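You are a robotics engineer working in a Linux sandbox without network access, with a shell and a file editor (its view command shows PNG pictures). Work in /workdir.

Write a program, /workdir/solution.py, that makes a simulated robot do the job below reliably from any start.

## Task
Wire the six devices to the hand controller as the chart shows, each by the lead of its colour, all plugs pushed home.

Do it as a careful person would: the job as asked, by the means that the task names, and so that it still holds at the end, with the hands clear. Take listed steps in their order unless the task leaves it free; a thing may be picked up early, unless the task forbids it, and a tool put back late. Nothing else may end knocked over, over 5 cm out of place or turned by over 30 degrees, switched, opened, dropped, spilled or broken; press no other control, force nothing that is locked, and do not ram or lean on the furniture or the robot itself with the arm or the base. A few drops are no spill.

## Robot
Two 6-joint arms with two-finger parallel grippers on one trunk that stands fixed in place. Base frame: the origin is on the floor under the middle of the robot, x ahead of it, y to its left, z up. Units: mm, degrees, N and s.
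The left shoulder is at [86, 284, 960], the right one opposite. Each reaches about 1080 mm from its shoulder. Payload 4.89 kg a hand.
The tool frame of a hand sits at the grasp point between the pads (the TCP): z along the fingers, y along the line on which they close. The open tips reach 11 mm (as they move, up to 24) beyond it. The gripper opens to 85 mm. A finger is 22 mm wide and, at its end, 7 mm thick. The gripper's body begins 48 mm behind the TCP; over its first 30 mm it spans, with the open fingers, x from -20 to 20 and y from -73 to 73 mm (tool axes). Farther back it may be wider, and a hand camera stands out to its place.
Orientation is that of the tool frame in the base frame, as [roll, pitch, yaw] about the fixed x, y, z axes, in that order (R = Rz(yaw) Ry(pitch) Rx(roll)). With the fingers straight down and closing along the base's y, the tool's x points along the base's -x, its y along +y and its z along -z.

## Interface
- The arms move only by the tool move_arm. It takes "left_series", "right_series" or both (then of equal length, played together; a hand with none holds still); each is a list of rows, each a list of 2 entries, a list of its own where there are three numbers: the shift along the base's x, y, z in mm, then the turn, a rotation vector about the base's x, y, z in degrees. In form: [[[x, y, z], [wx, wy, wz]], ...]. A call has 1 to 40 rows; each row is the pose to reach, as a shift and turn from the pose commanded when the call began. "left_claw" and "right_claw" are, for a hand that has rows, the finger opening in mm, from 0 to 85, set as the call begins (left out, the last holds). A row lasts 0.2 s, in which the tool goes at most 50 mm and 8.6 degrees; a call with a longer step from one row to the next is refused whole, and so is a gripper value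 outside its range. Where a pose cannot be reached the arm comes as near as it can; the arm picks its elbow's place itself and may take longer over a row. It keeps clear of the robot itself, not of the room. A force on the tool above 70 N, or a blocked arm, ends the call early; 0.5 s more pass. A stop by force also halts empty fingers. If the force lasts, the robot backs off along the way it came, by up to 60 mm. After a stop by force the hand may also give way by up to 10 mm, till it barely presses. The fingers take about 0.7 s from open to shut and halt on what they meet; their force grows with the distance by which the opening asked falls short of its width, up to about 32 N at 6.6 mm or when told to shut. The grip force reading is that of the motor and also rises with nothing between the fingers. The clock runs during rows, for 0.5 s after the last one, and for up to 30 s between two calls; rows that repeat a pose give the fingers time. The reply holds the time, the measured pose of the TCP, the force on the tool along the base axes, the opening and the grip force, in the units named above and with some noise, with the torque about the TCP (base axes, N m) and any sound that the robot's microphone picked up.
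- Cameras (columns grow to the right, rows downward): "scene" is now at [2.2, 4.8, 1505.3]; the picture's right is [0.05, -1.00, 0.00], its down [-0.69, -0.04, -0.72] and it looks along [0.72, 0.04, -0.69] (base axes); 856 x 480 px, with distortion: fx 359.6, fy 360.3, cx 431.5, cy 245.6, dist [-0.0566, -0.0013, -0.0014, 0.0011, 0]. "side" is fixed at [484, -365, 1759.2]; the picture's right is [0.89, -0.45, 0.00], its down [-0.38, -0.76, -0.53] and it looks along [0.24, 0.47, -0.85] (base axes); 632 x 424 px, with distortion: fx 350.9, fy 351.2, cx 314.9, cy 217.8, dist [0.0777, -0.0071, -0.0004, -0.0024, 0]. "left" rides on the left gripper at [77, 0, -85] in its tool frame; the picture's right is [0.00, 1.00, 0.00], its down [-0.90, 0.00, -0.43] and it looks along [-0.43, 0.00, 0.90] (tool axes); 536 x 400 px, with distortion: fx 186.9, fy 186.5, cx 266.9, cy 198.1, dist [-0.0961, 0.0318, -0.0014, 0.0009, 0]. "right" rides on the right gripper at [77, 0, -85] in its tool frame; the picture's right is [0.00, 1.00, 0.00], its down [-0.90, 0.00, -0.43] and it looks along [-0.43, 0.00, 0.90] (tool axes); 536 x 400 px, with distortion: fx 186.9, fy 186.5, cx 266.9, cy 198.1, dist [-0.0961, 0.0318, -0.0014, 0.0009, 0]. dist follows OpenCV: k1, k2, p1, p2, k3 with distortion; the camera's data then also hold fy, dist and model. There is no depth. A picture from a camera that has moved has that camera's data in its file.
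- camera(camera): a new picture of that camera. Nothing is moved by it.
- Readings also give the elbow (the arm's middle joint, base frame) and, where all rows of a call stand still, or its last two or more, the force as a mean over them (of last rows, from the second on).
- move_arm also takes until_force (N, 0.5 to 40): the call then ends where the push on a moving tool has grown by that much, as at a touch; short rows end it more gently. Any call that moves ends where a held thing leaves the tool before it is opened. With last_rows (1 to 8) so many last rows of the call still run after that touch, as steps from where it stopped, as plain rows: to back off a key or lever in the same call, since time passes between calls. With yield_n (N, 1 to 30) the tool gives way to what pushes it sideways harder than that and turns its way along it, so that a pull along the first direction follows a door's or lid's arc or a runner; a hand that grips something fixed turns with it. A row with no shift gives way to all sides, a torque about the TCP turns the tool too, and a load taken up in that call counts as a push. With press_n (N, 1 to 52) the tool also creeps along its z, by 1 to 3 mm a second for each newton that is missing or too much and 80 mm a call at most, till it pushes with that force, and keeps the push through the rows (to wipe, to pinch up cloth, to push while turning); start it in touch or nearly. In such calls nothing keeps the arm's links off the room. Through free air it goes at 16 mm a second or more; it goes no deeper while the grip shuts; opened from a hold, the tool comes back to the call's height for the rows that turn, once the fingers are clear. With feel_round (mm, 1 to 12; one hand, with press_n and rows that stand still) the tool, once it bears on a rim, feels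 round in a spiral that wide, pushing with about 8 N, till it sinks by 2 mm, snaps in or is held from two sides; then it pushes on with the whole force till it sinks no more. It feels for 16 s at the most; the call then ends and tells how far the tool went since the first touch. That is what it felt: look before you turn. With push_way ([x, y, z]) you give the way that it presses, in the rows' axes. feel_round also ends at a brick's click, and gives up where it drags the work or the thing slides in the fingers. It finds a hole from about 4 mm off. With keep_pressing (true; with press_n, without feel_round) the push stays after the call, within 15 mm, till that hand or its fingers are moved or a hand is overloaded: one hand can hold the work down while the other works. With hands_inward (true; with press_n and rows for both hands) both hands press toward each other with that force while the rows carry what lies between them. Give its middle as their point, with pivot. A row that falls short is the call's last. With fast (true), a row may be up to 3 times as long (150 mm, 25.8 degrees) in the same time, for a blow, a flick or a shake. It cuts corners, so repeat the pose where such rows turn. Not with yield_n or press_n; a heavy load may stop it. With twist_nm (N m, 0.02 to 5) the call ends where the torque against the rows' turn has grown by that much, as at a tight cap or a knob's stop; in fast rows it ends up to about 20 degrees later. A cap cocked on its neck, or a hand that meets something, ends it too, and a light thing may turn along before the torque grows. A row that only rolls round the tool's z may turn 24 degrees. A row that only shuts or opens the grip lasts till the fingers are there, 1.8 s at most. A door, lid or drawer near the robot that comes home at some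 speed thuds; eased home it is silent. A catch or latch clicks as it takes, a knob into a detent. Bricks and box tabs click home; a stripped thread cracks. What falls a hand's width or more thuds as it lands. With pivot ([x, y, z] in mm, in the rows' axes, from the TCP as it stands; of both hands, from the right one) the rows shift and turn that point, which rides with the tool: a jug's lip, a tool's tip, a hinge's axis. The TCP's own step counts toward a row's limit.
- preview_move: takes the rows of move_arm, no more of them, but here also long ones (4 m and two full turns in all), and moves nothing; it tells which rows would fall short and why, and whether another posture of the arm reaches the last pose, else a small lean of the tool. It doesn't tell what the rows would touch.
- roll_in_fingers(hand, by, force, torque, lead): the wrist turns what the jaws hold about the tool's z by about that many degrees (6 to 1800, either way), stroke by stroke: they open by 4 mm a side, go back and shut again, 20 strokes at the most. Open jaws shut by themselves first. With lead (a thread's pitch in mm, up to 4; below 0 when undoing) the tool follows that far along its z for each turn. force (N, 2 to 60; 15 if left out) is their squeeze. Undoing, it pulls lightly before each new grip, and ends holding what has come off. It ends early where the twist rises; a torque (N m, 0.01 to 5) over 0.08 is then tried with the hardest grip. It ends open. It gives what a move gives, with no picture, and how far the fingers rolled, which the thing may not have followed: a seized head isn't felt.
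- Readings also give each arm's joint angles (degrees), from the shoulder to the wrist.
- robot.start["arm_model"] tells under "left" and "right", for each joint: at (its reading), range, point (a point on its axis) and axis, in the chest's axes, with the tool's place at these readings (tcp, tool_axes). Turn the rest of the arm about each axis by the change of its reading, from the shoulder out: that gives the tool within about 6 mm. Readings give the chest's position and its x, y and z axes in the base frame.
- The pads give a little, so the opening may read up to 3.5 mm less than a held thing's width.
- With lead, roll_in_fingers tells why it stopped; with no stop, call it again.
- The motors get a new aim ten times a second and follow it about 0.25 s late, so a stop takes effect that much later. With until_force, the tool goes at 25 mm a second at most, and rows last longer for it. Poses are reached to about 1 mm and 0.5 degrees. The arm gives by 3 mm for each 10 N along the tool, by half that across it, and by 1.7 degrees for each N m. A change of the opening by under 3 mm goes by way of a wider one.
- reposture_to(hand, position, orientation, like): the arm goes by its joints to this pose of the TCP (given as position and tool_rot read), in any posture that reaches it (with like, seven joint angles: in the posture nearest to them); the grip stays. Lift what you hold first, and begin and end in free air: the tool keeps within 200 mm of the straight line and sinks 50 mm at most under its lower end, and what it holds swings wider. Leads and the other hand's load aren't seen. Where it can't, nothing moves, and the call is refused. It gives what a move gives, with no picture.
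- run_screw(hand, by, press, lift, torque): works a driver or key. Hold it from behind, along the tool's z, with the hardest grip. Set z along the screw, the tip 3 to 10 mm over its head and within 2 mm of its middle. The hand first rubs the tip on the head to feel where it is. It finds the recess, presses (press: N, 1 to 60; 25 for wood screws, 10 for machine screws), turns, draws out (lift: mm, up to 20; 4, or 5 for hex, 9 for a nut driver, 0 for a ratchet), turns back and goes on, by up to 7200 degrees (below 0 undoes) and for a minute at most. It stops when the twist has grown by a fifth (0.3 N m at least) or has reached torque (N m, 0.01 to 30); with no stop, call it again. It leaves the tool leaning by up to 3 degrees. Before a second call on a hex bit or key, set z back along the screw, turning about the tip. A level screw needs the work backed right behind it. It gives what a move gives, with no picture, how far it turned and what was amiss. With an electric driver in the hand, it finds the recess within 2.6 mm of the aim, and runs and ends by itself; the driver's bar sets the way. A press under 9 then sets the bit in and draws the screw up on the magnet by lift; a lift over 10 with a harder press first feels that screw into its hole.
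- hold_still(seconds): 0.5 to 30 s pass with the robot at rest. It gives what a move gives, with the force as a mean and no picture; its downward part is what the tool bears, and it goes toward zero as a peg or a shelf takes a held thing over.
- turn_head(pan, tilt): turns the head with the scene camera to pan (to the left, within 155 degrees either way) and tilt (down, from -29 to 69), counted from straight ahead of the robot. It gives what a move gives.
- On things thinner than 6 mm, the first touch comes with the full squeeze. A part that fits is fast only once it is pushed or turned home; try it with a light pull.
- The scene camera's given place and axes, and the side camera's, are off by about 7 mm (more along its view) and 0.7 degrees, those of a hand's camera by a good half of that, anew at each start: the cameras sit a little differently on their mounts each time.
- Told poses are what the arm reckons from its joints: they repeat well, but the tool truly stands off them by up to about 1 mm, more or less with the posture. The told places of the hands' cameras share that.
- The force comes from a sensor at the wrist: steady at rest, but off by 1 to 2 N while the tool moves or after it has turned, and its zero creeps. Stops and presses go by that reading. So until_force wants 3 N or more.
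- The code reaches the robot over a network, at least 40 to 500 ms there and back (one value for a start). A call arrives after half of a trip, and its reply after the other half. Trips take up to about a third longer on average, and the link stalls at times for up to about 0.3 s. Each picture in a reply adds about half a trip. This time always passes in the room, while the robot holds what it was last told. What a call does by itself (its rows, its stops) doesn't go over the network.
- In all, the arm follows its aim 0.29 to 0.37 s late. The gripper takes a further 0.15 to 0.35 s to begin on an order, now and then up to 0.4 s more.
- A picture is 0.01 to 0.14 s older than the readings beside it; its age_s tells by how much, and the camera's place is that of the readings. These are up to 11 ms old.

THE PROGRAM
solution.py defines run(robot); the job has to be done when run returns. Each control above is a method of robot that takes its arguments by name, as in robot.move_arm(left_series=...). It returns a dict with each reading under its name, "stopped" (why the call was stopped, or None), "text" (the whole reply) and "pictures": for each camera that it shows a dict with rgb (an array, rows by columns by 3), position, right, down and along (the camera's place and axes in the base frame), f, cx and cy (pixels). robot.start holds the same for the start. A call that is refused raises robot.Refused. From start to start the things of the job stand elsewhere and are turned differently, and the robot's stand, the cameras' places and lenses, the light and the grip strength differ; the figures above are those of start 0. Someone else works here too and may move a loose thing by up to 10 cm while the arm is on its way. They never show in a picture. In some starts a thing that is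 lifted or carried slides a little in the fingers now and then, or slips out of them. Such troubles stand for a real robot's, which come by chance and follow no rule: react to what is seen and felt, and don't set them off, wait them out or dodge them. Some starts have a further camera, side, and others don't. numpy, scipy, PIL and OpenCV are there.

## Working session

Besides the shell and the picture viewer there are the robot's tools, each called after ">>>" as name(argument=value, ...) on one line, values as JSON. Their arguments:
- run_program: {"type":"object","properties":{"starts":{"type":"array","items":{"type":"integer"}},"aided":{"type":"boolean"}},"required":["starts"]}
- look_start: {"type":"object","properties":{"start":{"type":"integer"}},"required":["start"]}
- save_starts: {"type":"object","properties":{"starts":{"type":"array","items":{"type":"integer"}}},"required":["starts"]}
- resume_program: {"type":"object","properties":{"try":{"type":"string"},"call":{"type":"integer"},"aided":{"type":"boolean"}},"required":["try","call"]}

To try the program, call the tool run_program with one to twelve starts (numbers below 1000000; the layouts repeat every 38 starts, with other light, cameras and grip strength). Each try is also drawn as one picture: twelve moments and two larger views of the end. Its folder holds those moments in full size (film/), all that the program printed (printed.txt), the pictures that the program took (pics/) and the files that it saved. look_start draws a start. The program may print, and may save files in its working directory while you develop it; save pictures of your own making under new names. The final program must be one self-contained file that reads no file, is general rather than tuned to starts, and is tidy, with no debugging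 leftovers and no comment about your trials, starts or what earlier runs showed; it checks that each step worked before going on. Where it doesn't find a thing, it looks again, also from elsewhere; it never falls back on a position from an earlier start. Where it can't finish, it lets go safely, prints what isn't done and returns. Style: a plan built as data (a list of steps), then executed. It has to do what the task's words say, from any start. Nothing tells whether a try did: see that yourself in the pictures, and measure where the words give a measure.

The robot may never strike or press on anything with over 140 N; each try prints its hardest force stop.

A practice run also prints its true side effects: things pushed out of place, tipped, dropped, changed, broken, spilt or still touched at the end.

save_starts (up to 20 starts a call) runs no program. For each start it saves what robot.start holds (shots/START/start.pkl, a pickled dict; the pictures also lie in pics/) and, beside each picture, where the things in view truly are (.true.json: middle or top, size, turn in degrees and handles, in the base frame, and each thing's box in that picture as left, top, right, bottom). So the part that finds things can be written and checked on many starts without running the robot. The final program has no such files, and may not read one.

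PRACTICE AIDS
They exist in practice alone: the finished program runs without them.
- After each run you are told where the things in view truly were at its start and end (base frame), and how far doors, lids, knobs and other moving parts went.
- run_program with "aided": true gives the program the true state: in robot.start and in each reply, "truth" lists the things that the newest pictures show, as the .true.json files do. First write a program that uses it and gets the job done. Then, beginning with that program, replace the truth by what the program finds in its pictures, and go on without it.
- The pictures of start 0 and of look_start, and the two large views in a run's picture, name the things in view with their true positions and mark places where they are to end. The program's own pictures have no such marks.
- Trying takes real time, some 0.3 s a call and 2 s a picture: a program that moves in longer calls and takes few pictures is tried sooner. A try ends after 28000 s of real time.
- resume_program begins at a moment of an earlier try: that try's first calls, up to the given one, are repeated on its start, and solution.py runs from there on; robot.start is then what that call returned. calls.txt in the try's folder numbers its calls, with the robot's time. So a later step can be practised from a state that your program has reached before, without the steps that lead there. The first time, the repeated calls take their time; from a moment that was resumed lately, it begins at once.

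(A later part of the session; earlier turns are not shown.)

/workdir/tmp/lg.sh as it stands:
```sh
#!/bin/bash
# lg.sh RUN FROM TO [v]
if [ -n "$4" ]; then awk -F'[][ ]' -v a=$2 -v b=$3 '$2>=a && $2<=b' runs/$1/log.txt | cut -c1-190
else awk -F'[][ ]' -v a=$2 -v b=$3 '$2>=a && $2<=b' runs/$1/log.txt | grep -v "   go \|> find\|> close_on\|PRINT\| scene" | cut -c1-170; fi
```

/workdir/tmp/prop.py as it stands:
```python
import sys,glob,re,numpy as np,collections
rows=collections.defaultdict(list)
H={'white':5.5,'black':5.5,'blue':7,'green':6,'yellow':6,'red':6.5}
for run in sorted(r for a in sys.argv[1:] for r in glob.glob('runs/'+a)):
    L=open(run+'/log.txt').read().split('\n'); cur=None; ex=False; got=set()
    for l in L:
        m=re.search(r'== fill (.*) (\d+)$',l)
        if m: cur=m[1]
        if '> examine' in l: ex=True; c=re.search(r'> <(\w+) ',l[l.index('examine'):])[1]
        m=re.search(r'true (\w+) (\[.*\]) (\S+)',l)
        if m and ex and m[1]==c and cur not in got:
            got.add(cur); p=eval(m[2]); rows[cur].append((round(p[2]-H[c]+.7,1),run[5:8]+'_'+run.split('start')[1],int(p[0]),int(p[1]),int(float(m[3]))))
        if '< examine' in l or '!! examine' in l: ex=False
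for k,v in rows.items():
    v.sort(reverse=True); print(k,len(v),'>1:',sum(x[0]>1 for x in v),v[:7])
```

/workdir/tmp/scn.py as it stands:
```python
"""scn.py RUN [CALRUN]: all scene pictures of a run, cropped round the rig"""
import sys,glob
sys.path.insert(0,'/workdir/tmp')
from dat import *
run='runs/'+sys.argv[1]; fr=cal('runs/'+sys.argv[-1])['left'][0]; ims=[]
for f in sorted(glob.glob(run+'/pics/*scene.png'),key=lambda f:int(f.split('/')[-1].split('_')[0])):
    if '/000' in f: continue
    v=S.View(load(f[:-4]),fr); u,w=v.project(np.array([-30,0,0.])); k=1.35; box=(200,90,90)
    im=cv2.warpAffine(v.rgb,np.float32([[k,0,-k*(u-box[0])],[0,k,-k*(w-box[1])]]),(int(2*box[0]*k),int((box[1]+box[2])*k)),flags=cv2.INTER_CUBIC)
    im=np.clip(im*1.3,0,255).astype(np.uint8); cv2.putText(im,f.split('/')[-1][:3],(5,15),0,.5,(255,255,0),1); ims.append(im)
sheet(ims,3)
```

>>> run_program(starts=[142,114,115,116,118,119,121,122,123,125,126,127], aided=true)

```text
start 142: the program ran to its end; ended at 1822 s after 702 calls; force stops 0; side effects: none; picture: runs/029_start142/film.png
truly, at the start (base frame, mm): yellow lead middle [629.0, -375.0, 742.0]; yellow plug middle [713.0, -341.0, 746.0], turned -81.0 degrees; yellow plug middle [772.0, -366.0, 746.0], turned -81.0 degrees; blue lead middle [747.0, 238.0, 745.0]; blue plug middle [827.0, 186.0, 747.0], turned -109.0 degrees; blue plug middle [885.0, 215.0, 747.0], turned -111.0 degrees; white lead middle [644.0, 299.0, 742.0]; white plug middle [724.0, 336.0, 745.0], turned -52.0 degrees; white plug middle [747.0, 397.0, 745.0], turned -52.0 degrees; black lead middle [762.0, -398.0, 742.0]; black plug middle [845.0, -364.0, 745.0], turned -87.0 degrees; black plug middle [902.0, -396.0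, 745.0], turned -87.0 degrees; green lead middle [816.0, 233.0, 742.0]; green plug middle [901.0, 268.0, 746.0], turned -54.0 degrees; green plug middle [924.0, 327.0, 746.0], turned -57.0 degrees; red lead middle [854.0, -478.0, 742.0]
truly, at the end (base frame, mm): yellow lead middle [713.0, 13.0, 785.0]; yellow plug middle [777.0, -77.0, 772.0], turned -90.0 degrees; yellow plug middle [841.0, 90.0, 825.0], turned -50.0 degrees; blue lead middle [694.0, 31.0, 759.0]; blue plug middle [776.0, 15.0, 772.0], turned -90.0 degrees; blue plug middle [821.0, -5.0, 803.0], turned -109.0 degrees; white lead middle [699.0, 21.0, 768.0]; white plug middle [838.0, -62.0, 825.0], turned -90.0 degrees; white plug middle [700.0, 195.0, 745.0], turned -22.0 degrees; black lead middle [669.0, -150.0, 748.0]; black plug middle [775.0, -31.0, 772.0], turned -90.0 degrees; black plug middle [721.0, -327.0, 745.0], turned -151.0 degrees; green lead middle [708.0, -200.0, 772.0]; green plug middle [777.0, -215.0, 772.0], turned -90.0 degrees; green plug middle [841.0, -214.0, 825.0], turned -90.0 degrees; red lead middle [704.0, -210.0, 783.0]
CAP; open: ['PALM', 'FORCE SENSOR', 'WRIST CAMERA']
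clock 1821.7 calls 702

start 114: the program ran to its end; ended at 807 s after 332 calls; force stops 0; side effects: none; picture: runs/029_start114/film.png
truly, at the start (base frame, mm): yellow lead middle [804.0, -214.0, 743.0]; yellow plug middle [898.0, -218.0, 746.0], turned -105.0 degrees; yellow plug middle [935.0, -263.0, 746.0], turned -98.0 degrees; blue lead middle [829.0, 420.0, 743.0]; blue plug middle [919.0, 423.0, 747.0], turned -76.0 degrees; blue plug middle [964.0, 469.0, 747.0], turned -76.0 degrees; white lead middle [823.0, 657.0, 742.0]; white plug middle [901.0, 615.0, 745.0], turned -105.0 degrees; white plug middle [963.0, 634.0, 745.0], turned -105.0 degrees; black lead middle [807.0, -159.0, 743.0]; black plug middle [883.0, -120.0, 745.0], turned -76.0 degrees; black plug middle [948.0, -135.0, 745.0], turned -80.0 degrees; green lead middle [670.0, 521.0, 742.0]; green plug middle [760.0, 511.0, 746.0], turned -84.0 degrees; green plug middle [811.0, 550.0, 746.0], turned -84.0 degrees; red lead middle [656.0, -311.0, 742.0]
truly, at the end (base frame, mm): yellow lead middle [718.0, 264.0, 777.0]; yellow plug middle [777.0, 173.0, 772.0], turned -90.0 degrees; yellow plug middle [841.0, 340.0, 825.0], turned -90.0 degrees; blue lead middle [717.0, 280.0, 772.0]; blue plug middle [841.0, 263.0, 825.0], turned -90.0 degrees; blue plug middle [777.0, 264.0, 772.0], turned -90.0 degrees; white lead middle [722.0, 134.0, 774.0]; white plug middle [839.0, 187.0, 825.0], turned -90.0 degrees; white plug middle [774.0, 81.0, 772.0], turned -90.0 degrees; black lead middle [701.0, 153.0, 774.0]; black plug middle [775.0, 219.0, 772.0], turned -90.0 degrees; black plug middle [839.0, 112.0, 825.0], turned -90.0 degrees; green lead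 middle [706.0, 65.0, 773.0]; green plug middle [777.0, 35.0, 772.0], turned -90.0 degrees; green plug middle [841.0, 36.0, 825.0], turned -90.0 degrees; red lead middle [707.0, 32.0, 772.0]
All twelve plugs are home.
clock 807.0 calls 332

start 115: the program ran to its end; ended at 918 s after 338 calls; force stops 0; side effects: none; picture: runs/029_start115/film.png
truly, at the start (base frame, mm): yellow lead middle [633.0, -459.0, 742.0]; yellow plug middle [714.0, -419.0, 746.0], turned -77.0 degrees; yellow plug middle [775.0, -439.0, 746.0], turned -77.0 degrees; blue lead middle [776.0, 236.0, 743.0]; blue plug middle [866.0, 239.0, 747.0], turned -75.0 degrees; blue plug middle [910.0, 286.0, 747.0], turned -75.0 degrees; white lead middle [736.0, 483.0, 742.0]; white plug middle [806.0, 429.0, 745.0], turned -114.0 degrees; white plug middle [870.0, 438.0, 745.0], turned -114.0 degrees; black lead middle [694.0, -355.0, 742.0]; black plug middle [776.0, -320.0, 745.0], turned -80.0 degrees; black plug middle [836.0, -344.0, 745.0], turned -80.0 degrees; green lead middle [679.0, 292.0, 742.0]; green plug middle [769.0, 293.0, 746.0], turned -76.0 degrees; green plug middle [815.0, 339.0, 746.0], turned -76.0 degrees; red lead middle [799.0, -528.0, 742.0]
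truly, at the end (base frame, mm): yellow lead middle [716.0, 64.0, 779.0]; yellow plug middle [777.0, -27.0, 772.0], turned -90.0 degrees; yellow plug middle [841.0, 139.0, 825.0], turned -89.0 degrees; blue lead middle [716.0, 81.0, 772.0]; blue plug middle [841.0, 63.0, 825.0], turned -90.0 degrees; blue plug middle [777.0, 64.0, 772.0], turned -90.0 degrees; white lead middle [722.0, -65.0, 775.0]; white plug middle [838.0, -13.0, 825.0], turned -90.0 degrees; white plug middle [774.0, -119.0, 772.0], turned -90.0 degrees; black lead middle [701.0, -47.0, 774.0]; black plug middle [774.0, 19.0, 772.0], turned -90.0 degrees; black plug middle [838.0, -88.0, 825.0], turned -90.0 degrees; green lead middle [706.0, -137.0, 773.0]; green plug middle [777.0, -165.0, 772.0], turned -90.0 degrees; green plug middle [841.0, -164.0, 825.0], turned -90.0 degrees; red lead middle [706.0, -167.0, 772.0]
All twelve plugs are home.
clock 917.2 calls 338

start 116: the program ran to its end; ended at 787 s after 341 calls; force stops 0; side effects: none; picture: runs/029_start116/film.png
truly, at the start (base frame, mm): yellow lead middle [835.0, -452.0, 743.0]; yellow plug middle [914.0, -409.0, 746.0], turned -77.0 degrees; yellow plug middle [977.0, -428.0, 746.0], turned -75.0 degrees; blue lead middle [673.0, 221.0, 742.0]; blue plug middle [763.0, 220.0, 747.0], turned -78.0 degrees; blue plug middle [810.0, 264.0, 747.0], turned -78.0 degrees; white lead middle [702.0, 397.0, 742.0]; white plug middle [782.0, 360.0, 745.0], turned -102.0 degrees; white plug middle [843.0, 382.0, 745.0], turned -102.0 degrees; black lead middle [803.0, -370.0, 742.0]; black plug middle [874.0, -318.0, 745.0], turned -67.0 degrees; black plug middle [938.0, -328.0, 745.0], turned -67.0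 degrees; green lead middle [753.0, 324.0, 742.0]; green plug middle [842.0, 306.0, 746.0], turned -89.0 degrees; green plug middle [897.0, 341.0, 746.0], turned -89.0 degrees; red lead middle [798.0, -481.0, 743.0]
truly, at the end (base frame, mm): yellow lead middle [721.0, 64.0, 777.0]; yellow plug middle [777.0, -27.0, 772.0], turned -90.0 degrees; yellow plug middle [841.0, 140.0, 825.0], turned -90.0 degrees; blue lead middle [704.0, 87.0, 772.0]; blue plug middle [777.0, 65.0, 772.0], turned -90.0 degrees; blue plug middle [841.0, 64.0, 825.0], turned -90.0 degrees; white lead middle [722.0, -64.0, 775.0]; white plug middle [838.0, -12.0, 825.0], turned -90.0 degrees; white plug middle [774.0, -119.0, 772.0], turned -90.0 degrees; black lead middle [701.0, -46.0, 774.0]; black plug middle [774.0, 19.0, 772.0], turned -90.0 degrees; black plug middle [838.0, -88.0, 825.0], turned -90.0 degrees; green lead middle [706.0, -136.0, 773.0]; green plug middle [777.0, -165.0, 772.0], turned -90.0 degrees; green plug middle [841.0, -164.0, 825.0], turned -90.0 degrees; red lead middle [707.0, -168.0, 772.0]
All twelve plugs are home.
clock 786.9 calls 341

start 118: the program ran to its end; ended at 949 s after 332 calls; force stops 0; side effects: none; picture: runs/029_start118/film.png
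truly, at the start (base frame, mm): yellow lead middle [697.0, -384.0, 742.0]; yellow plug middle [764.0, -323.0, 746.0], turned -60.0 degrees; yellow plug middle [828.0, -326.0, 746.0], turned -60.0 degrees; blue lead middle [679.0, 412.0, 742.0]; blue plug middle [749.0, 356.0, 747.0], turned -116.0 degrees; blue plug middle [813.0, 362.0, 747.0], turned -116.0 degrees; white lead middle [697.0, 508.0, 742.0]; white plug middle [780.0, 478.0, 745.0], turned -97.0 degrees; white plug middle [838.0, 505.0, 745.0], turned -97.0 degrees; black lead middle [625.0, -154.0, 742.0]; black plug middle [713.0, -160.0, 745.0], turned -107.0 degrees; black plug middle [756.0, -209.0, 745.0], turned -107.0 degrees; green lead middle [848.0, 375.0, 744.0]; green plug middle [927.0, 327.0, 746.0], turned -94.0 degrees; green plug middle [984.0, 357.0, 746.0], turned -94.0 degrees; red lead middle [872.0, -386.0, 742.0]
truly, at the end (base frame, mm): yellow lead middle [719.0, 163.0, 776.0]; yellow plug middle [777.0, 73.0, 772.0], turned -90.0 degrees; yellow plug middle [841.0, 240.0, 825.0], turned -90.0 degrees; blue lead middle [705.0, 187.0, 771.0]; blue plug middle [776.0, 165.0, 771.0], turned -90.0 degrees; blue plug middle [840.0, 164.0, 825.0], turned -90.0 degrees; white lead middle [725.0, 53.0, 779.0]; white plug middle [838.0, 88.0, 825.0], turned -90.0 degrees; white plug middle [774.0, -19.0, 773.0], turned -90.0 degrees; black lead middle [701.0, 54.0, 775.0]; black plug middle [774.0, 119.0, 772.0], turned -90.0 degrees; black plug middle [838.0, 12.0, 826.0], turned -90.0 degrees; green lead middle [736.0, -26.0, 764.0]; green plug middle [841.0, -64.0, 825.0], turned -90.0 degrees; green plug middle [777.0, -65.0, 772.0], turned -90.0 degrees; red lead middle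 [707.0, -65.0, 772.0]
All twelve plugs are home.
clock 947.8 calls 332

start 119: the program ran to its end; ended at 785 s after 332 calls; force stops 0; side effects: none; picture: runs/029_start119/film.png
truly, at the start (base frame, mm): yellow lead middle [876.0, -400.0, 744.0]; yellow plug middle [954.0, -361.0, 746.0], turned -68.0 degrees; yellow plug middle [1018.0, -372.0, 746.0], turned -68.0 degrees; blue lead middle [751.0, 345.0, 743.0]; blue plug middle [832.0, 304.0, 747.0], turned -104.0 degrees; blue plug middle [893.0, 324.0, 747.0], turned -104.0 degrees; white lead middle [771.0, 439.0, 744.0]; white plug middle [863.0, 426.0, 746.0], turned -84.0 degrees; white plug middle [906.0, 467.0, 745.0], turned -93.0 degrees; black lead middle [867.0, -368.0, 742.0]; black plug middle [929.0, -300.0, 745.0], turned -52.0 degrees; black plug middle [986.0, -297.0, 745.0], turned -52.0 degrees; green lead middle [752.0, 417.0, 744.0]; green plug middle [828.0, 370.0, 746.0], turned -107.0 degrees; green plug middle [894.0, 388.0, 746.0], turned -108.0 degrees; red lead middle [817.0, -472.0, 742.0]
truly, at the end (base frame, mm): yellow lead middle [769.0, 113.0, 777.0]; yellow plug middle [827.0, 23.0, 772.0], turned -90.0 degrees; yellow plug middle [891.0, 190.0, 825.0], turned -90.0 degrees; blue lead middle [755.0, 137.0, 771.0]; blue plug middle [827.0, 114.0, 772.0], turned -90.0 degrees; blue plug middle [891.0, 113.0, 825.0], turned -90.0 degrees; white lead middle [771.0, -17.0, 774.0]; white plug middle [888.0, 37.0, 825.0], turned -90.0 degrees; white plug middle [824.0, -69.0, 772.0], turned -90.0 degrees; black lead middle [751.0, 3.0, 776.0]; black plug middle [825.0, 69.0, 772.0], turned -90.0 degrees; black plug middle [888.0, -38.0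, 826.0], turned -90.0 degrees; green lead middle [753.0, -92.0, 774.0]; green plug middle [827.0, -115.0, 772.0], turned -90.0 degrees; green plug middle [891.0, -114.0, 825.0], turned -90.0 degrees; red lead middle [757.0, -114.0, 772.0]
All twelve plugs are home.
clock 784.9 calls 332

start 121: the program ran to its end; ended at 751 s after 328 calls; force stops 0; side effects: none; picture: runs/029_start121/film.png
truly, at the start (base frame, mm): yellow lead middle [757.0, -489.0, 745.0]; yellow plug middle [826.0, -429.0, 746.0], turned -72.0 degrees; yellow plug middle [888.0, -444.0, 746.0], turned -72.0 degrees; blue lead middle [655.0, 267.0, 744.0]; blue plug middle [732.0, 223.0, 747.0], turned -110.0 degrees; blue plug middle [795.0, 232.0, 747.0], turned -107.0 degrees; white lead middle [698.0, 388.0, 742.0]; white plug middle [786.0, 386.0, 745.0], turned -78.0 degrees; white plug middle [833.0, 431.0, 745.0], turned -78.0 degrees; black lead middle [764.0, -395.0, 742.0]; black plug middle [849.0, -365.0, 745.0], turned -80.0 degrees; black plug middle [904.0, -391.0, 745.0], turned -81.0 degrees; green lead middle [683.0, 309.0, 742.0]; green plug middle [774.0, 297.0, 746.0], turned -86.0 degrees; green plug middle [823.0, 338.0, 746.0], turned -85.0 degrees; red lead middle [682.0, -454.0, 742.0]
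truly, at the end (base frame, mm): yellow lead middle [726.0, 64.0, 776.0]; yellow plug middle [777.0, -27.0, 772.0], turned -90.0 degrees; yellow plug middle [841.0, 140.0, 825.0], turned -103.0 degrees; blue lead middle [707.0, 88.0, 768.0]; blue plug middle [777.0, 65.0, 772.0], turned -90.0 degrees; blue plug middle [840.0, 64.0, 825.0], turned -90.0 degrees; white lead middle [721.0, -66.0, 775.0]; white plug middle [838.0, -13.0, 825.0], turned -90.0 degrees; white plug middle [774.0, -119.0, 772.0], turned -90.0 degrees; black lead middle [701.0, -47.0, 776.0]; black plug middle [774.0, 19.0, 772.0], turned -90.0 degrees; black plug middle [838.0, -88.0, 826.0], turned -90.0 degrees; green lead middle [703.0, -149.0, 770.0]; green plug middle [777.0, -165.0, 772.0], turned -90.0 degrees; green plug middle [841.0, -164.0, 825.0], turned -90.0 degrees; red lead middle [707.0, -162.0, 776.0]
All twelve plugs are home.
clock 751.0 calls 328

start 122: the program ran to its end; ended at 1074 s after 433 calls; force stops 0; side effects: none; picture: runs/029_start122/film.png
truly, at the start (base frame, mm): yellow lead middle [663.0, -436.0, 744.0]; yellow plug middle [727.0, -371.0, 746.0], turned -58.0 degrees; yellow plug middle [796.0, -379.0, 746.0], turned -62.0 degrees; blue lead middle [650.0, 259.0, 742.0]; blue plug middle [735.0, 230.0, 747.0], turned -96.0 degrees; blue plug middle [793.0, 257.0, 747.0], turned -96.0 degrees; white lead middle [754.0, 533.0, 742.0]; white plug middle [818.0, 472.0, 745.0], turned -121.0 degrees; white plug middle [883.0, 473.0, 745.0], turned -121.0 degrees; black lead middle [841.0, -301.0, 742.0]; black plug middle [929.0, -300.0, 745.0], turned -103.0 degrees; black plug middle [975.0, -345.0, 745.0], turned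 -103.0 degrees; green lead middle [822.0, 434.0, 742.0]; green plug middle [885.0, 370.0, 746.0], turned -127.0 degrees; green plug middle [949.0, 364.0, 746.0], turned -127.0 degrees; red lead middle [689.0, -460.0, 744.0]
truly, at the end (base frame, mm): yellow lead middle [721.0, 114.0, 776.0]; yellow plug middle [777.0, 23.0, 772.0], turned -90.0 degrees; yellow plug middle [841.0, 190.0, 825.0], turned -90.0 degrees; blue lead middle [704.0, 136.0, 772.0]; blue plug middle [777.0, 114.0, 772.0], turned -90.0 degrees; blue plug middle [841.0, 113.0, 825.0], turned -90.0 degrees; white lead middle [735.0, 23.0, 777.0]; white plug middle [838.0, 37.0, 825.0], turned -90.0 degrees; white plug middle [774.0, -69.0, 772.0], turned -90.0 degrees; black lead middle [720.0, -10.0, 774.0]; black plug middle [775.0, 69.0, 772.0], turned -90.0 degrees; black plug middle [838.0, -38.0, 825.0], turned -90.0 degrees; green lead middle [709.0, -98.0, 769.0]; green plug middle [777.0, -115.0, 772.0], turned -90.0 degrees; green plug middle [841.0, -114.0, 825.0], turned -90.0 degrees; red lead middle [706.0, -111.0, 774.0]
TOUCH READER: the plug did not go home in TOUCH READER
the black lead to WRIST CAMERA: the grip on the black plug reads 19.5 mm
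the black lead to WRIST CAMERA: the grip on the black plug reads 20.1 mm
All twelve plugs are home.
clock 1074.1 calls 433

start 123: the program ran to its end; ended at 851 s after 331 calls; force stops 0; side effects: none; picture: runs/029_start123/film.png
truly, at the start (base frame, mm): yellow lead middle [727.0, -406.0, 742.0]; yellow plug middle [807.0, -364.0, 746.0], turned -74.0 degrees; yellow plug middle [869.0, -382.0, 746.0], turned -74.0 degrees; blue lead middle [647.0, 320.0, 742.0]; blue plug middle [735.0, 301.0, 747.0], turned -90.0 degrees; blue plug middle [790.0, 336.0, 747.0], turned -90.0 degrees; white lead middle [617.0, 461.0, 741.0]; white plug middle [704.0, 446.0, 745.0], turned -88.0 degrees; white plug middle [757.0, 482.0, 745.0], turned -87.0 degrees; black lead middle [773.0, -297.0, 742.0]; black plug middle [860.0, -285.0, 745.0], turned -95.0 degrees; black plug middle [912.0, -324.0, 745.0], turned -95.0 degrees; green lead middle [704.0, 415.0, 742.0]; green plug middle [793.0, 403.0, 746.0], turned -86.0 degrees; green plug middle [846.0, 441.0, 746.0], turned -86.0 degrees; red lead middle [792.0, -478.0, 742.0]
truly, at the end (base frame, mm): yellow lead middle [719.0, 113.0, 778.0]; yellow plug middle [777.0, 23.0, 772.0], turned -90.0 degrees; yellow plug middle [841.0, 190.0, 825.0], turned -90.0 degrees; blue lead middle [704.0, 137.0, 772.0]; blue plug middle [777.0, 114.0, 772.0], turned -90.0 degrees; blue plug middle [841.0, 113.0, 825.0], turned -90.0 degrees; white lead middle [729.0, 14.0, 782.0]; white plug middle [838.0, 37.0, 824.0], turned -90.0 degrees; white plug middle [774.0, -69.0, 772.0], turned -90.0 degrees; black lead middle [725.0, -21.0, 776.0]; black plug middle [838.0, -38.0, 826.0], turned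 -90.0 degrees; black plug middle [774.0, 69.0, 772.0], turned -90.0 degrees; green lead middle [709.0, -99.0, 769.0]; green plug middle [777.0, -115.0, 772.0], turned -90.0 degrees; green plug middle [841.0, -114.0, 825.0], turned -90.0 degrees; red lead middle [705.0, -109.0, 776.0]
All twelve plugs are home.
clock 850.3 calls 331

start 125: the program ran to its end; ended at 780 s after 333 calls; force stops 0; side effects: none; picture: runs/029_start125/film.png
truly, at the start (base frame, mm): yellow lead middle [864.0, -561.0, 742.0]; yellow plug middle [928.0, -497.0, 746.0], turned -58.0 degrees; yellow plug middle [992.0, -496.0, 746.0], turned -58.0 degrees; blue lead middle [821.0, 190.0, 743.0]; blue plug middle [908.0, 212.0, 747.0], turned -63.0 degrees; blue plug middle [942.0, 268.0, 747.0], turned -63.0 degrees; white lead middle [633.0, 316.0, 742.0]; white plug middle [719.0, 334.0, 745.0], turned -66.0 degrees; white plug middle [755.0, 387.0, 745.0], turned -66.0 degrees; black lead middle [780.0, -444.0, 742.0]; black plug middle [864.0, -417.0, 745.0], turned -85.0 degrees; black plug middle [921.0, -446.0, 745.0], turned -85.0 degrees; green lead middle [677.0, 263.0, 742.0]; green plug middle [767.0, 258.0, 746.0], turned -81.0 degrees; green plug middle [816.0, 300.0, 746.0], turned -81.0 degrees; red lead middle [615.0, -550.0, 741.0]
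truly, at the end (base frame, mm): yellow lead middle [717.0, 14.0, 778.0]; yellow plug middle [777.0, -77.0, 772.0], turned -90.0 degrees; yellow plug middle [841.0, 90.0, 825.0], turned -90.0 degrees; blue lead middle [704.0, 37.0, 772.0]; blue plug middle [776.0, 15.0, 772.0], turned -90.0 degrees; blue plug middle [840.0, 14.0, 825.0], turned -90.0 degrees; white lead middle [722.0, -117.0, 775.0]; white plug middle [838.0, -63.0, 825.0], turned -90.0 degrees; white plug middle [774.0, -169.0, 772.0], turned -90.0 degrees; black lead middle [701.0, -97.0, 774.0]; black plug middle [774.0, -31.0, 772.0], turned -90.0 degrees; black plug middle [838.0, -138.0, 825.0], turned -90.0 degrees; green lead middle [707.0, -185.0, 773.0]; green plug middle [777.0, -215.0, 772.0], turned -90.0 degrees; green plug middle [841.0, -214.0, 825.0], turned -90.0 degrees; red lead middle [707.0, -220.0, 775.0]
All twelve plugs are home.
clock 779.9 calls 333

start 126: the program ran to its end; ended at 1023 s after 368 calls; force stops 0; side effects: none; picture: runs/029_start126/film.png
truly, at the start (base frame, mm): yellow lead middle [675.0, -509.0, 742.0]; yellow plug middle [750.0, -458.0, 746.0], turned -69.0 degrees; yellow plug middle [814.0, -470.0, 746.0], turned -69.0 degrees; blue lead middle [708.0, 268.0, 743.0]; blue plug middle [772.0, 208.0, 747.0], turned -120.0 degrees; blue plug middle [837.0, 203.0, 747.0], turned -124.0 degrees; white lead middle [678.0, 313.0, 745.0]; white plug middle [764.0, 325.0, 746.0], turned -63.0 degrees; white plug middle [802.0, 386.0, 745.0], turned -69.0 degrees; black lead middle [806.0, -388.0, 742.0]; black plug middle [895.0, -390.0, 745.0], turned -104.0 degrees; black plug middle [939.0, -437.0, 745.0], turned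 -104.0 degrees; green lead middle [716.0, 280.0, 745.0]; green plug middle [805.0, 263.0, 747.0], turned -86.0 degrees; green plug middle [860.0, 297.0, 746.0], turned -88.0 degrees; red lead middle [730.0, -639.0, 742.0]
truly, at the end (base frame, mm): yellow lead middle [709.0, 16.0, 783.0]; yellow plug middle [777.0, -77.0, 772.0], turned -90.0 degrees; yellow plug middle [841.0, 90.0, 825.0], turned -70.0 degrees; blue lead middle [703.0, 36.0, 772.0]; blue plug middle [776.0, 15.0, 772.0], turned -90.0 degrees; blue plug middle [840.0, 14.0, 824.0], turned -90.0 degrees; white lead middle [723.0, -114.0, 772.0]; white plug middle [838.0, -63.0, 825.0], turned -90.0 degrees; white plug middle [774.0, -169.0, 771.0], turned -90.0 degrees; black lead middle [716.0, -93.0, 779.0]; black plug middle [774.0, -31.0, 771.0], turned -90.0 degrees; black plug middle [838.0, -138.0, 825.0], turned -90.0 degrees; green lead middle [708.0, -198.0, 771.0]; green plug middle [777.0, -215.0, 772.0], turned -90.0 degrees; green plug middle [841.0, -214.0, 825.0], turned -90.0 degrees; red lead middle [704.0, -210.0, 779.0]
All twelve plugs are home.
clock 1022.2 calls 368

start 127: the program ran to its end; ended at 897 s after 369 calls; force stops 0; side effects: none; picture: runs/029_start127/film.png
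truly, at the start (base frame, mm): yellow lead middle [704.0, -489.0, 742.0]; yellow plug middle [789.0, -461.0, 746.0], turned -84.0 degrees; yellow plug middle [848.0, -489.0, 746.0], turned -84.0 degrees; blue lead middle [702.0, 95.0, 742.0]; blue plug middle [791.0, 111.0, 747.0], turned -67.0 degrees; blue plug middle [828.0, 164.0, 747.0], turned -67.0 degrees; white lead middle [718.0, 411.0, 742.0]; white plug middle [798.0, 373.0, 745.0], turned -103.0 degrees; white plug middle [859.0, 393.0, 745.0], turned -103.0 degrees; black lead middle [838.0, -421.0, 742.0]; black plug middle [923.0, -399.0, 745.0], turned -89.0 degrees; black plug middle [979.0, -432.0, 745.0], turned -89.0 degrees; green lead middle [821.0, 307.0, 742.0]; green plug middle [910.0, 288.0, 746.0], turned -90.0 degrees; green plug middle [964.0, 323.0, 746.0], turned -90.0 degrees; red lead middle [736.0, -608.0, 742.0]
truly, at the end (base frame, mm): yellow lead middle [770.0, 13.0, 776.0]; yellow plug middle [827.0, -77.0, 772.0], turned -90.0 degrees; yellow plug middle [891.0, 90.0, 825.0], turned -90.0 degrees; blue lead middle [755.0, 37.0, 771.0]; blue plug middle [826.0, 15.0, 771.0], turned -90.0 degrees; blue plug middle [891.0, 13.0, 825.0], turned -90.0 degrees; white lead middle [779.0, -86.0, 783.0]; white plug middle [888.0, -63.0, 825.0], turned -90.0 degrees; white plug middle [824.0, -169.0, 772.0], turned -90.0 degrees; black lead middle [776.0, -120.0, 777.0]; black plug middle [888.0, -138.0, 827.0], turned -90.0 degrees; black plug middle [824.0, -31.0, 772.0], turned -90.0 degrees; green lead middle [759.0, -199.0, 769.0]; green plug middle [827.0, -215.0, 772.0], turned -90.0 degrees; green plug middle [891.0, -214.0, 825.0], turned -90.0 degrees; red lead middle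 [755.0, -209.0, 777.0]
the green lead to TOUCH READER: something is in the way of the fingers at the green plug
All twelve plugs are home.
clock 896.4 calls 369
```

```bash
cd /workdir; tmp/lg.sh 029_start142 90 520 | grep -v "gap \|true \|> examine\|is_fast\|> grip_seated\|< grip_seated\|pic " | cut -c1-150 | head -90; python tmp/scn.py 029_start142
```

```text
[094 198] == fill FORCE 0
[098 206] < find [<blue [96.7, 302.8, 7.0] y13 s0.92>, <blue [44.0, 294.3, 7.0] y20 s0.80>]
[100 209] < examine [<blue [42.8, 294.2, 7.0] y20 s0.98>, ]
[104 218] < close_on <left l20 c1.8>
[104 218] > hoist <left l20 c1.8> <blue [-15.0, 115.0, 32.0] y0 s0.00> [-85.0, 390.0, 0.0]
[109 252] > insert <left l20 c1.8> FORCE 0
[118 271] == fill FORCE SENSOR 0
[132 296] < find []
[132 296] > start_over  blue
[138 312] < close_on <left l20 c1.5>
[138 312] > draw_out <left l20 c1.5> FORCE
[140 317] > hoist <left l20 c1.5> <blue [-15.0, 115.0, 32.0] y0 s0.00> [-60.0, 390.0, 0.0]
[145 349] > insert <left l20 c1.5> FORCE 0
[155 369] == fill FORCE SENSOR 1
[169 394] < find []
[169 394] > start_over  blue
[175 410] < close_on <left l20 c1.4>
[175 410] > draw_out <left l20 c1.4> FORCE
[177 415] > hoist <left l20 c1.4> <blue [-15.0, 115.0, 32.0] y0 s0.00> [-100.0, 390.0, 0.0]
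[182 447] > insert <left l20 c1.4> FORCE 0
[192 466] == fill FORCE SENSOR 2
[206 492] < find []
[206 492] > start_over  blue
[212 507] < close_on <left l20 c2.5>
[212 507] > draw_out <left l20 c2.5> FORCE
[214 512] > hoist <left l20 c2.5> <blue [-15.0, 115.0, 32.0] y0 s0.00> [-85.0, 390.0, 0.0]
[219 544] > insert <left l20 c2.5> FORCE 0
[229 564] == fill FORCE SENSOR 3
[243 588] < find []
[243 588] > start_over  blue
[249 604] < close_on <left l20 c1.6>
[249 604] > draw_out <left l20 c1.6> FORCE
[251 609] > hoist <left l20 c1.6> <blue [-15.0, 115.0, 32.0] y0 s0.00> [-60.0, 390.0, 0.0]
[256 641] > insert <left l20 c1.6> FORCE 0
[266 661] == fill FORCE SENSOR 4
[280 686] < find []
[280 686] > start_over  blue
[286 701] < close_on <left l20 c0.8>
[286 701] > draw_out <left l20 c0.8> FORCE
[288 706] > hoist <left l20 c0.8> <blue [-15.0, 115.0, 32.0] y0 s0.00> [-100.0, 390.0, 0.0]
[293 739] > insert <left l20 c0.8> FORCE 0
[303 758] == fill FORCE SENSOR 5
[317 782] < find []
[317 782] > start_over  blue
[323 798] < close_on <left l20 c1.7>
[323 798] > draw_out <left l20 c1.7> FORCE
[325 803] > hoist <left l20 c1.7> <blue [-15.0, 115.0, 32.0] y0 s0.00> [-85.0, 390.0, 0.0]
[330 835] > insert <left l20 c1.7> FORCE 0
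[340 854] == fill FORCE SENSOR 6
[354 879] < find []
[354 879] > start_over  blue
[360 894] < close_on <left l20 c1.8>
[360 894] > draw_out <left l20 c1.8> FORCE
[362 899] > hoist <left l20 c1.8> <blue [-15.0, 115.0, 32.0] y0 s0.00> [-60.0, 390.0, 0.0]
[367 931] > insert <left l20 c1.8> FORCE 0
[377 951] == fill FORCE SENSOR 7
[391 976] < find []
[391 976] > start_over  blue
[397 991] < close_on <left l20 c1.7>
[397 991] > draw_out <left l20 c1.7> FORCE
[399 997] > hoist <left l20 c1.7> <blue [-15.0, 115.0, 32.0] y0 s0.00> [-100.0, 390.0, 0.0]
[404 1029] > insert <left l20 c1.7> FORCE 0
[414 1048] == fill FORCE SENSOR 8
[428 1072] < find []
[428 1072] > start_over  blue
[434 1088] < close_on <left l20 c1.1>
[434 1088] > draw_out <left l20 c1.1> FORCE
[436 1093] > hoist <left l20 c1.1> <blue [-15.0, 115.0, 32.0] y0 s0.00> [-85.0, 390.0, 0.0]
[441 1125] > insert <left l20 c1.1> FORCE 0
[451 1145] == fill FORCE SENSOR 9
[465 1170] < find []
[465 1170] > start_over  blue
[471 1185] < close_on <left l20 c1.5>
[471 1185] > draw_out <left l20 c1.5> FORCE
[473 1190] > hoist <left l20 c1.5> <blue [-15.0, 115.0, 32.0] y0 s0.00> [-60.0, 390.0, 0.0]
[478 1222] > insert <left l20 c1.5> FORCE 0
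[488 1241] == fill FORCE SENSOR 10
[502 1266] < find []
[502 1266] > start_over  blue
[508 1282] < close_on <left l20 c1.6>
[508 1282] > draw_out <left l20 c1.6> FORCE
[510 1287] > hoist <left l20 c1.6> <blue [-15.0, 115.0, 32.0] y0 s0.00> [-100.0, 390.0, 0.0]
[515 1319] > insert <left l20 c1.6> FORCE 0
```

```bash
cd /workdir && n=$(grep "== fill WRIST CAMERA 0" runs/029_start122/log.txt | head -1 | sed 's/^\[0*\([0-9]*\) .*/\1/'); tmp/lg.sh 029_start122 $n 433 | grep -v "gap \|> examine\|is_fast\|> grip_seated\|< grip_seated\|pic " | cut -c1-150 | head -50; python tmp/prop.py '02[79]_*' | cut -c1-220 | tail -3
```

```text
[315 807] == fill WRIST CAMERA 0
[319 816] < find [<black [-141.3, -251.7, 5.5] y-98 s0.85>]
[321 822]       true black [-142.4, -252.0, 6.9] -103.1
[321 822] < examine [<black [-141.3, -250.3, 5.5] y-98 s0.93>, ]
[325 831] < close_on <right l20 c1.7 EDGE>
[325 831] > tip_over <right l20 c1.7 EDGE> 1
[333 850] < tip_over True
[334 850] == fill WRIST CAMERA 1
[337 856] < find [<black [-145.8, -251.7, 5.5] y-99 s0.93>]
[339 862]       true black [-146.3, -252.0, 8.9] -99.1
[339 862] < examine [<black [-145.3, -251.2, 5.5] y-100 s1.02>, ]
[343 871] !! close_on the grip on the black plug reads 19.5 mm
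[344 871] > let_go 
[345 873] == fill WRIST CAMERA 2
[348 880] < find [<black [-144.8, -252.0, 5.5] y-100 s0.93>]
[348 880] > drag  <black [-144.8, -252.0, 5.5] y-100 s0.93> WRIST CAMERA
[350 882] < best_spot <black [-129.8, -312.0, 5.5] y-100 s0.93>
[356 898] == fill WRIST CAMERA 3
[359 904] < find [<black [-125.5, -290.1, 5.5] y-89 s0.94>]
[361 909]       true black [-126.3, -290.0, 7.9] -88.1
[361 909] < examine [<black [-125.7, -290.3, 5.5] y-89 s0.95>, ]
[365 918] !! close_on the grip on the black plug reads 20.1 mm
[366 918] > let_go 
[367 920] == fill WRIST CAMERA 4
[367 920] > start_over  black
[373 934] < close_on <right l20 c1.0>
[373 934] > draw_out <right l20 c1.0> WRIST
[375 939] > hoist <right l20 c1.0> <black [49.0, -38.0, 85.0] y0 s0.00> [-60.0, -313.0, 0.0]
[380 973] > insert <right l20 c1.0> WRIST CAMERA 0
[390 992] == fill WRIST CAMERA 5
[393 996] < find [<black [-74.4, -370.0, 5.5] y-83 s0.91>]
[395 1001]       true black [-75.4, -370.1, 3.9] -83.1
[395 1001] < examine [<black [-74.2, -369.0, 5.5] y-83 s1.04>, ]
[399 1010] < close_on <right l20 c1.9>
[399 1010] > insert <right l20 c1.9> WRIST 0
[413 1040]       true green [-15.0, -114.7, 30.9] -0.1
[416 1043]       true yellow [-14.8, 23.3, 30.9] -0.1
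[420 1052]       true blue [-14.5, 114.2, 31.4] 0.0
PALM 23 >1: 0 [(0.6, '029_123', -110, 285, 79), (0.6, '027_104', -136, 268, 72), (0.5, '027_103', -97, 294, 79), (0.3, '029_125', -131, 289, 86), (0.2, '027_107', -87, 283, 75), (-0.0, '029_119', -106, 298, 81), (-0.1, '
WRIST CAMERA 23 >1: 6 [(2.8, '027_105', -135, -251, -100), (2.4, '027_106', -141, -253, -99), (2.1, '029_122', -142, -252, -103), (1.6, '029_127', -143, -254, -103), (1.4, '029_118', -90, -212, -65), (1.2, '027_107', -91
POWER 1 >1: 0 [(-0.8, '027_107', 110, -407, 14)]
```

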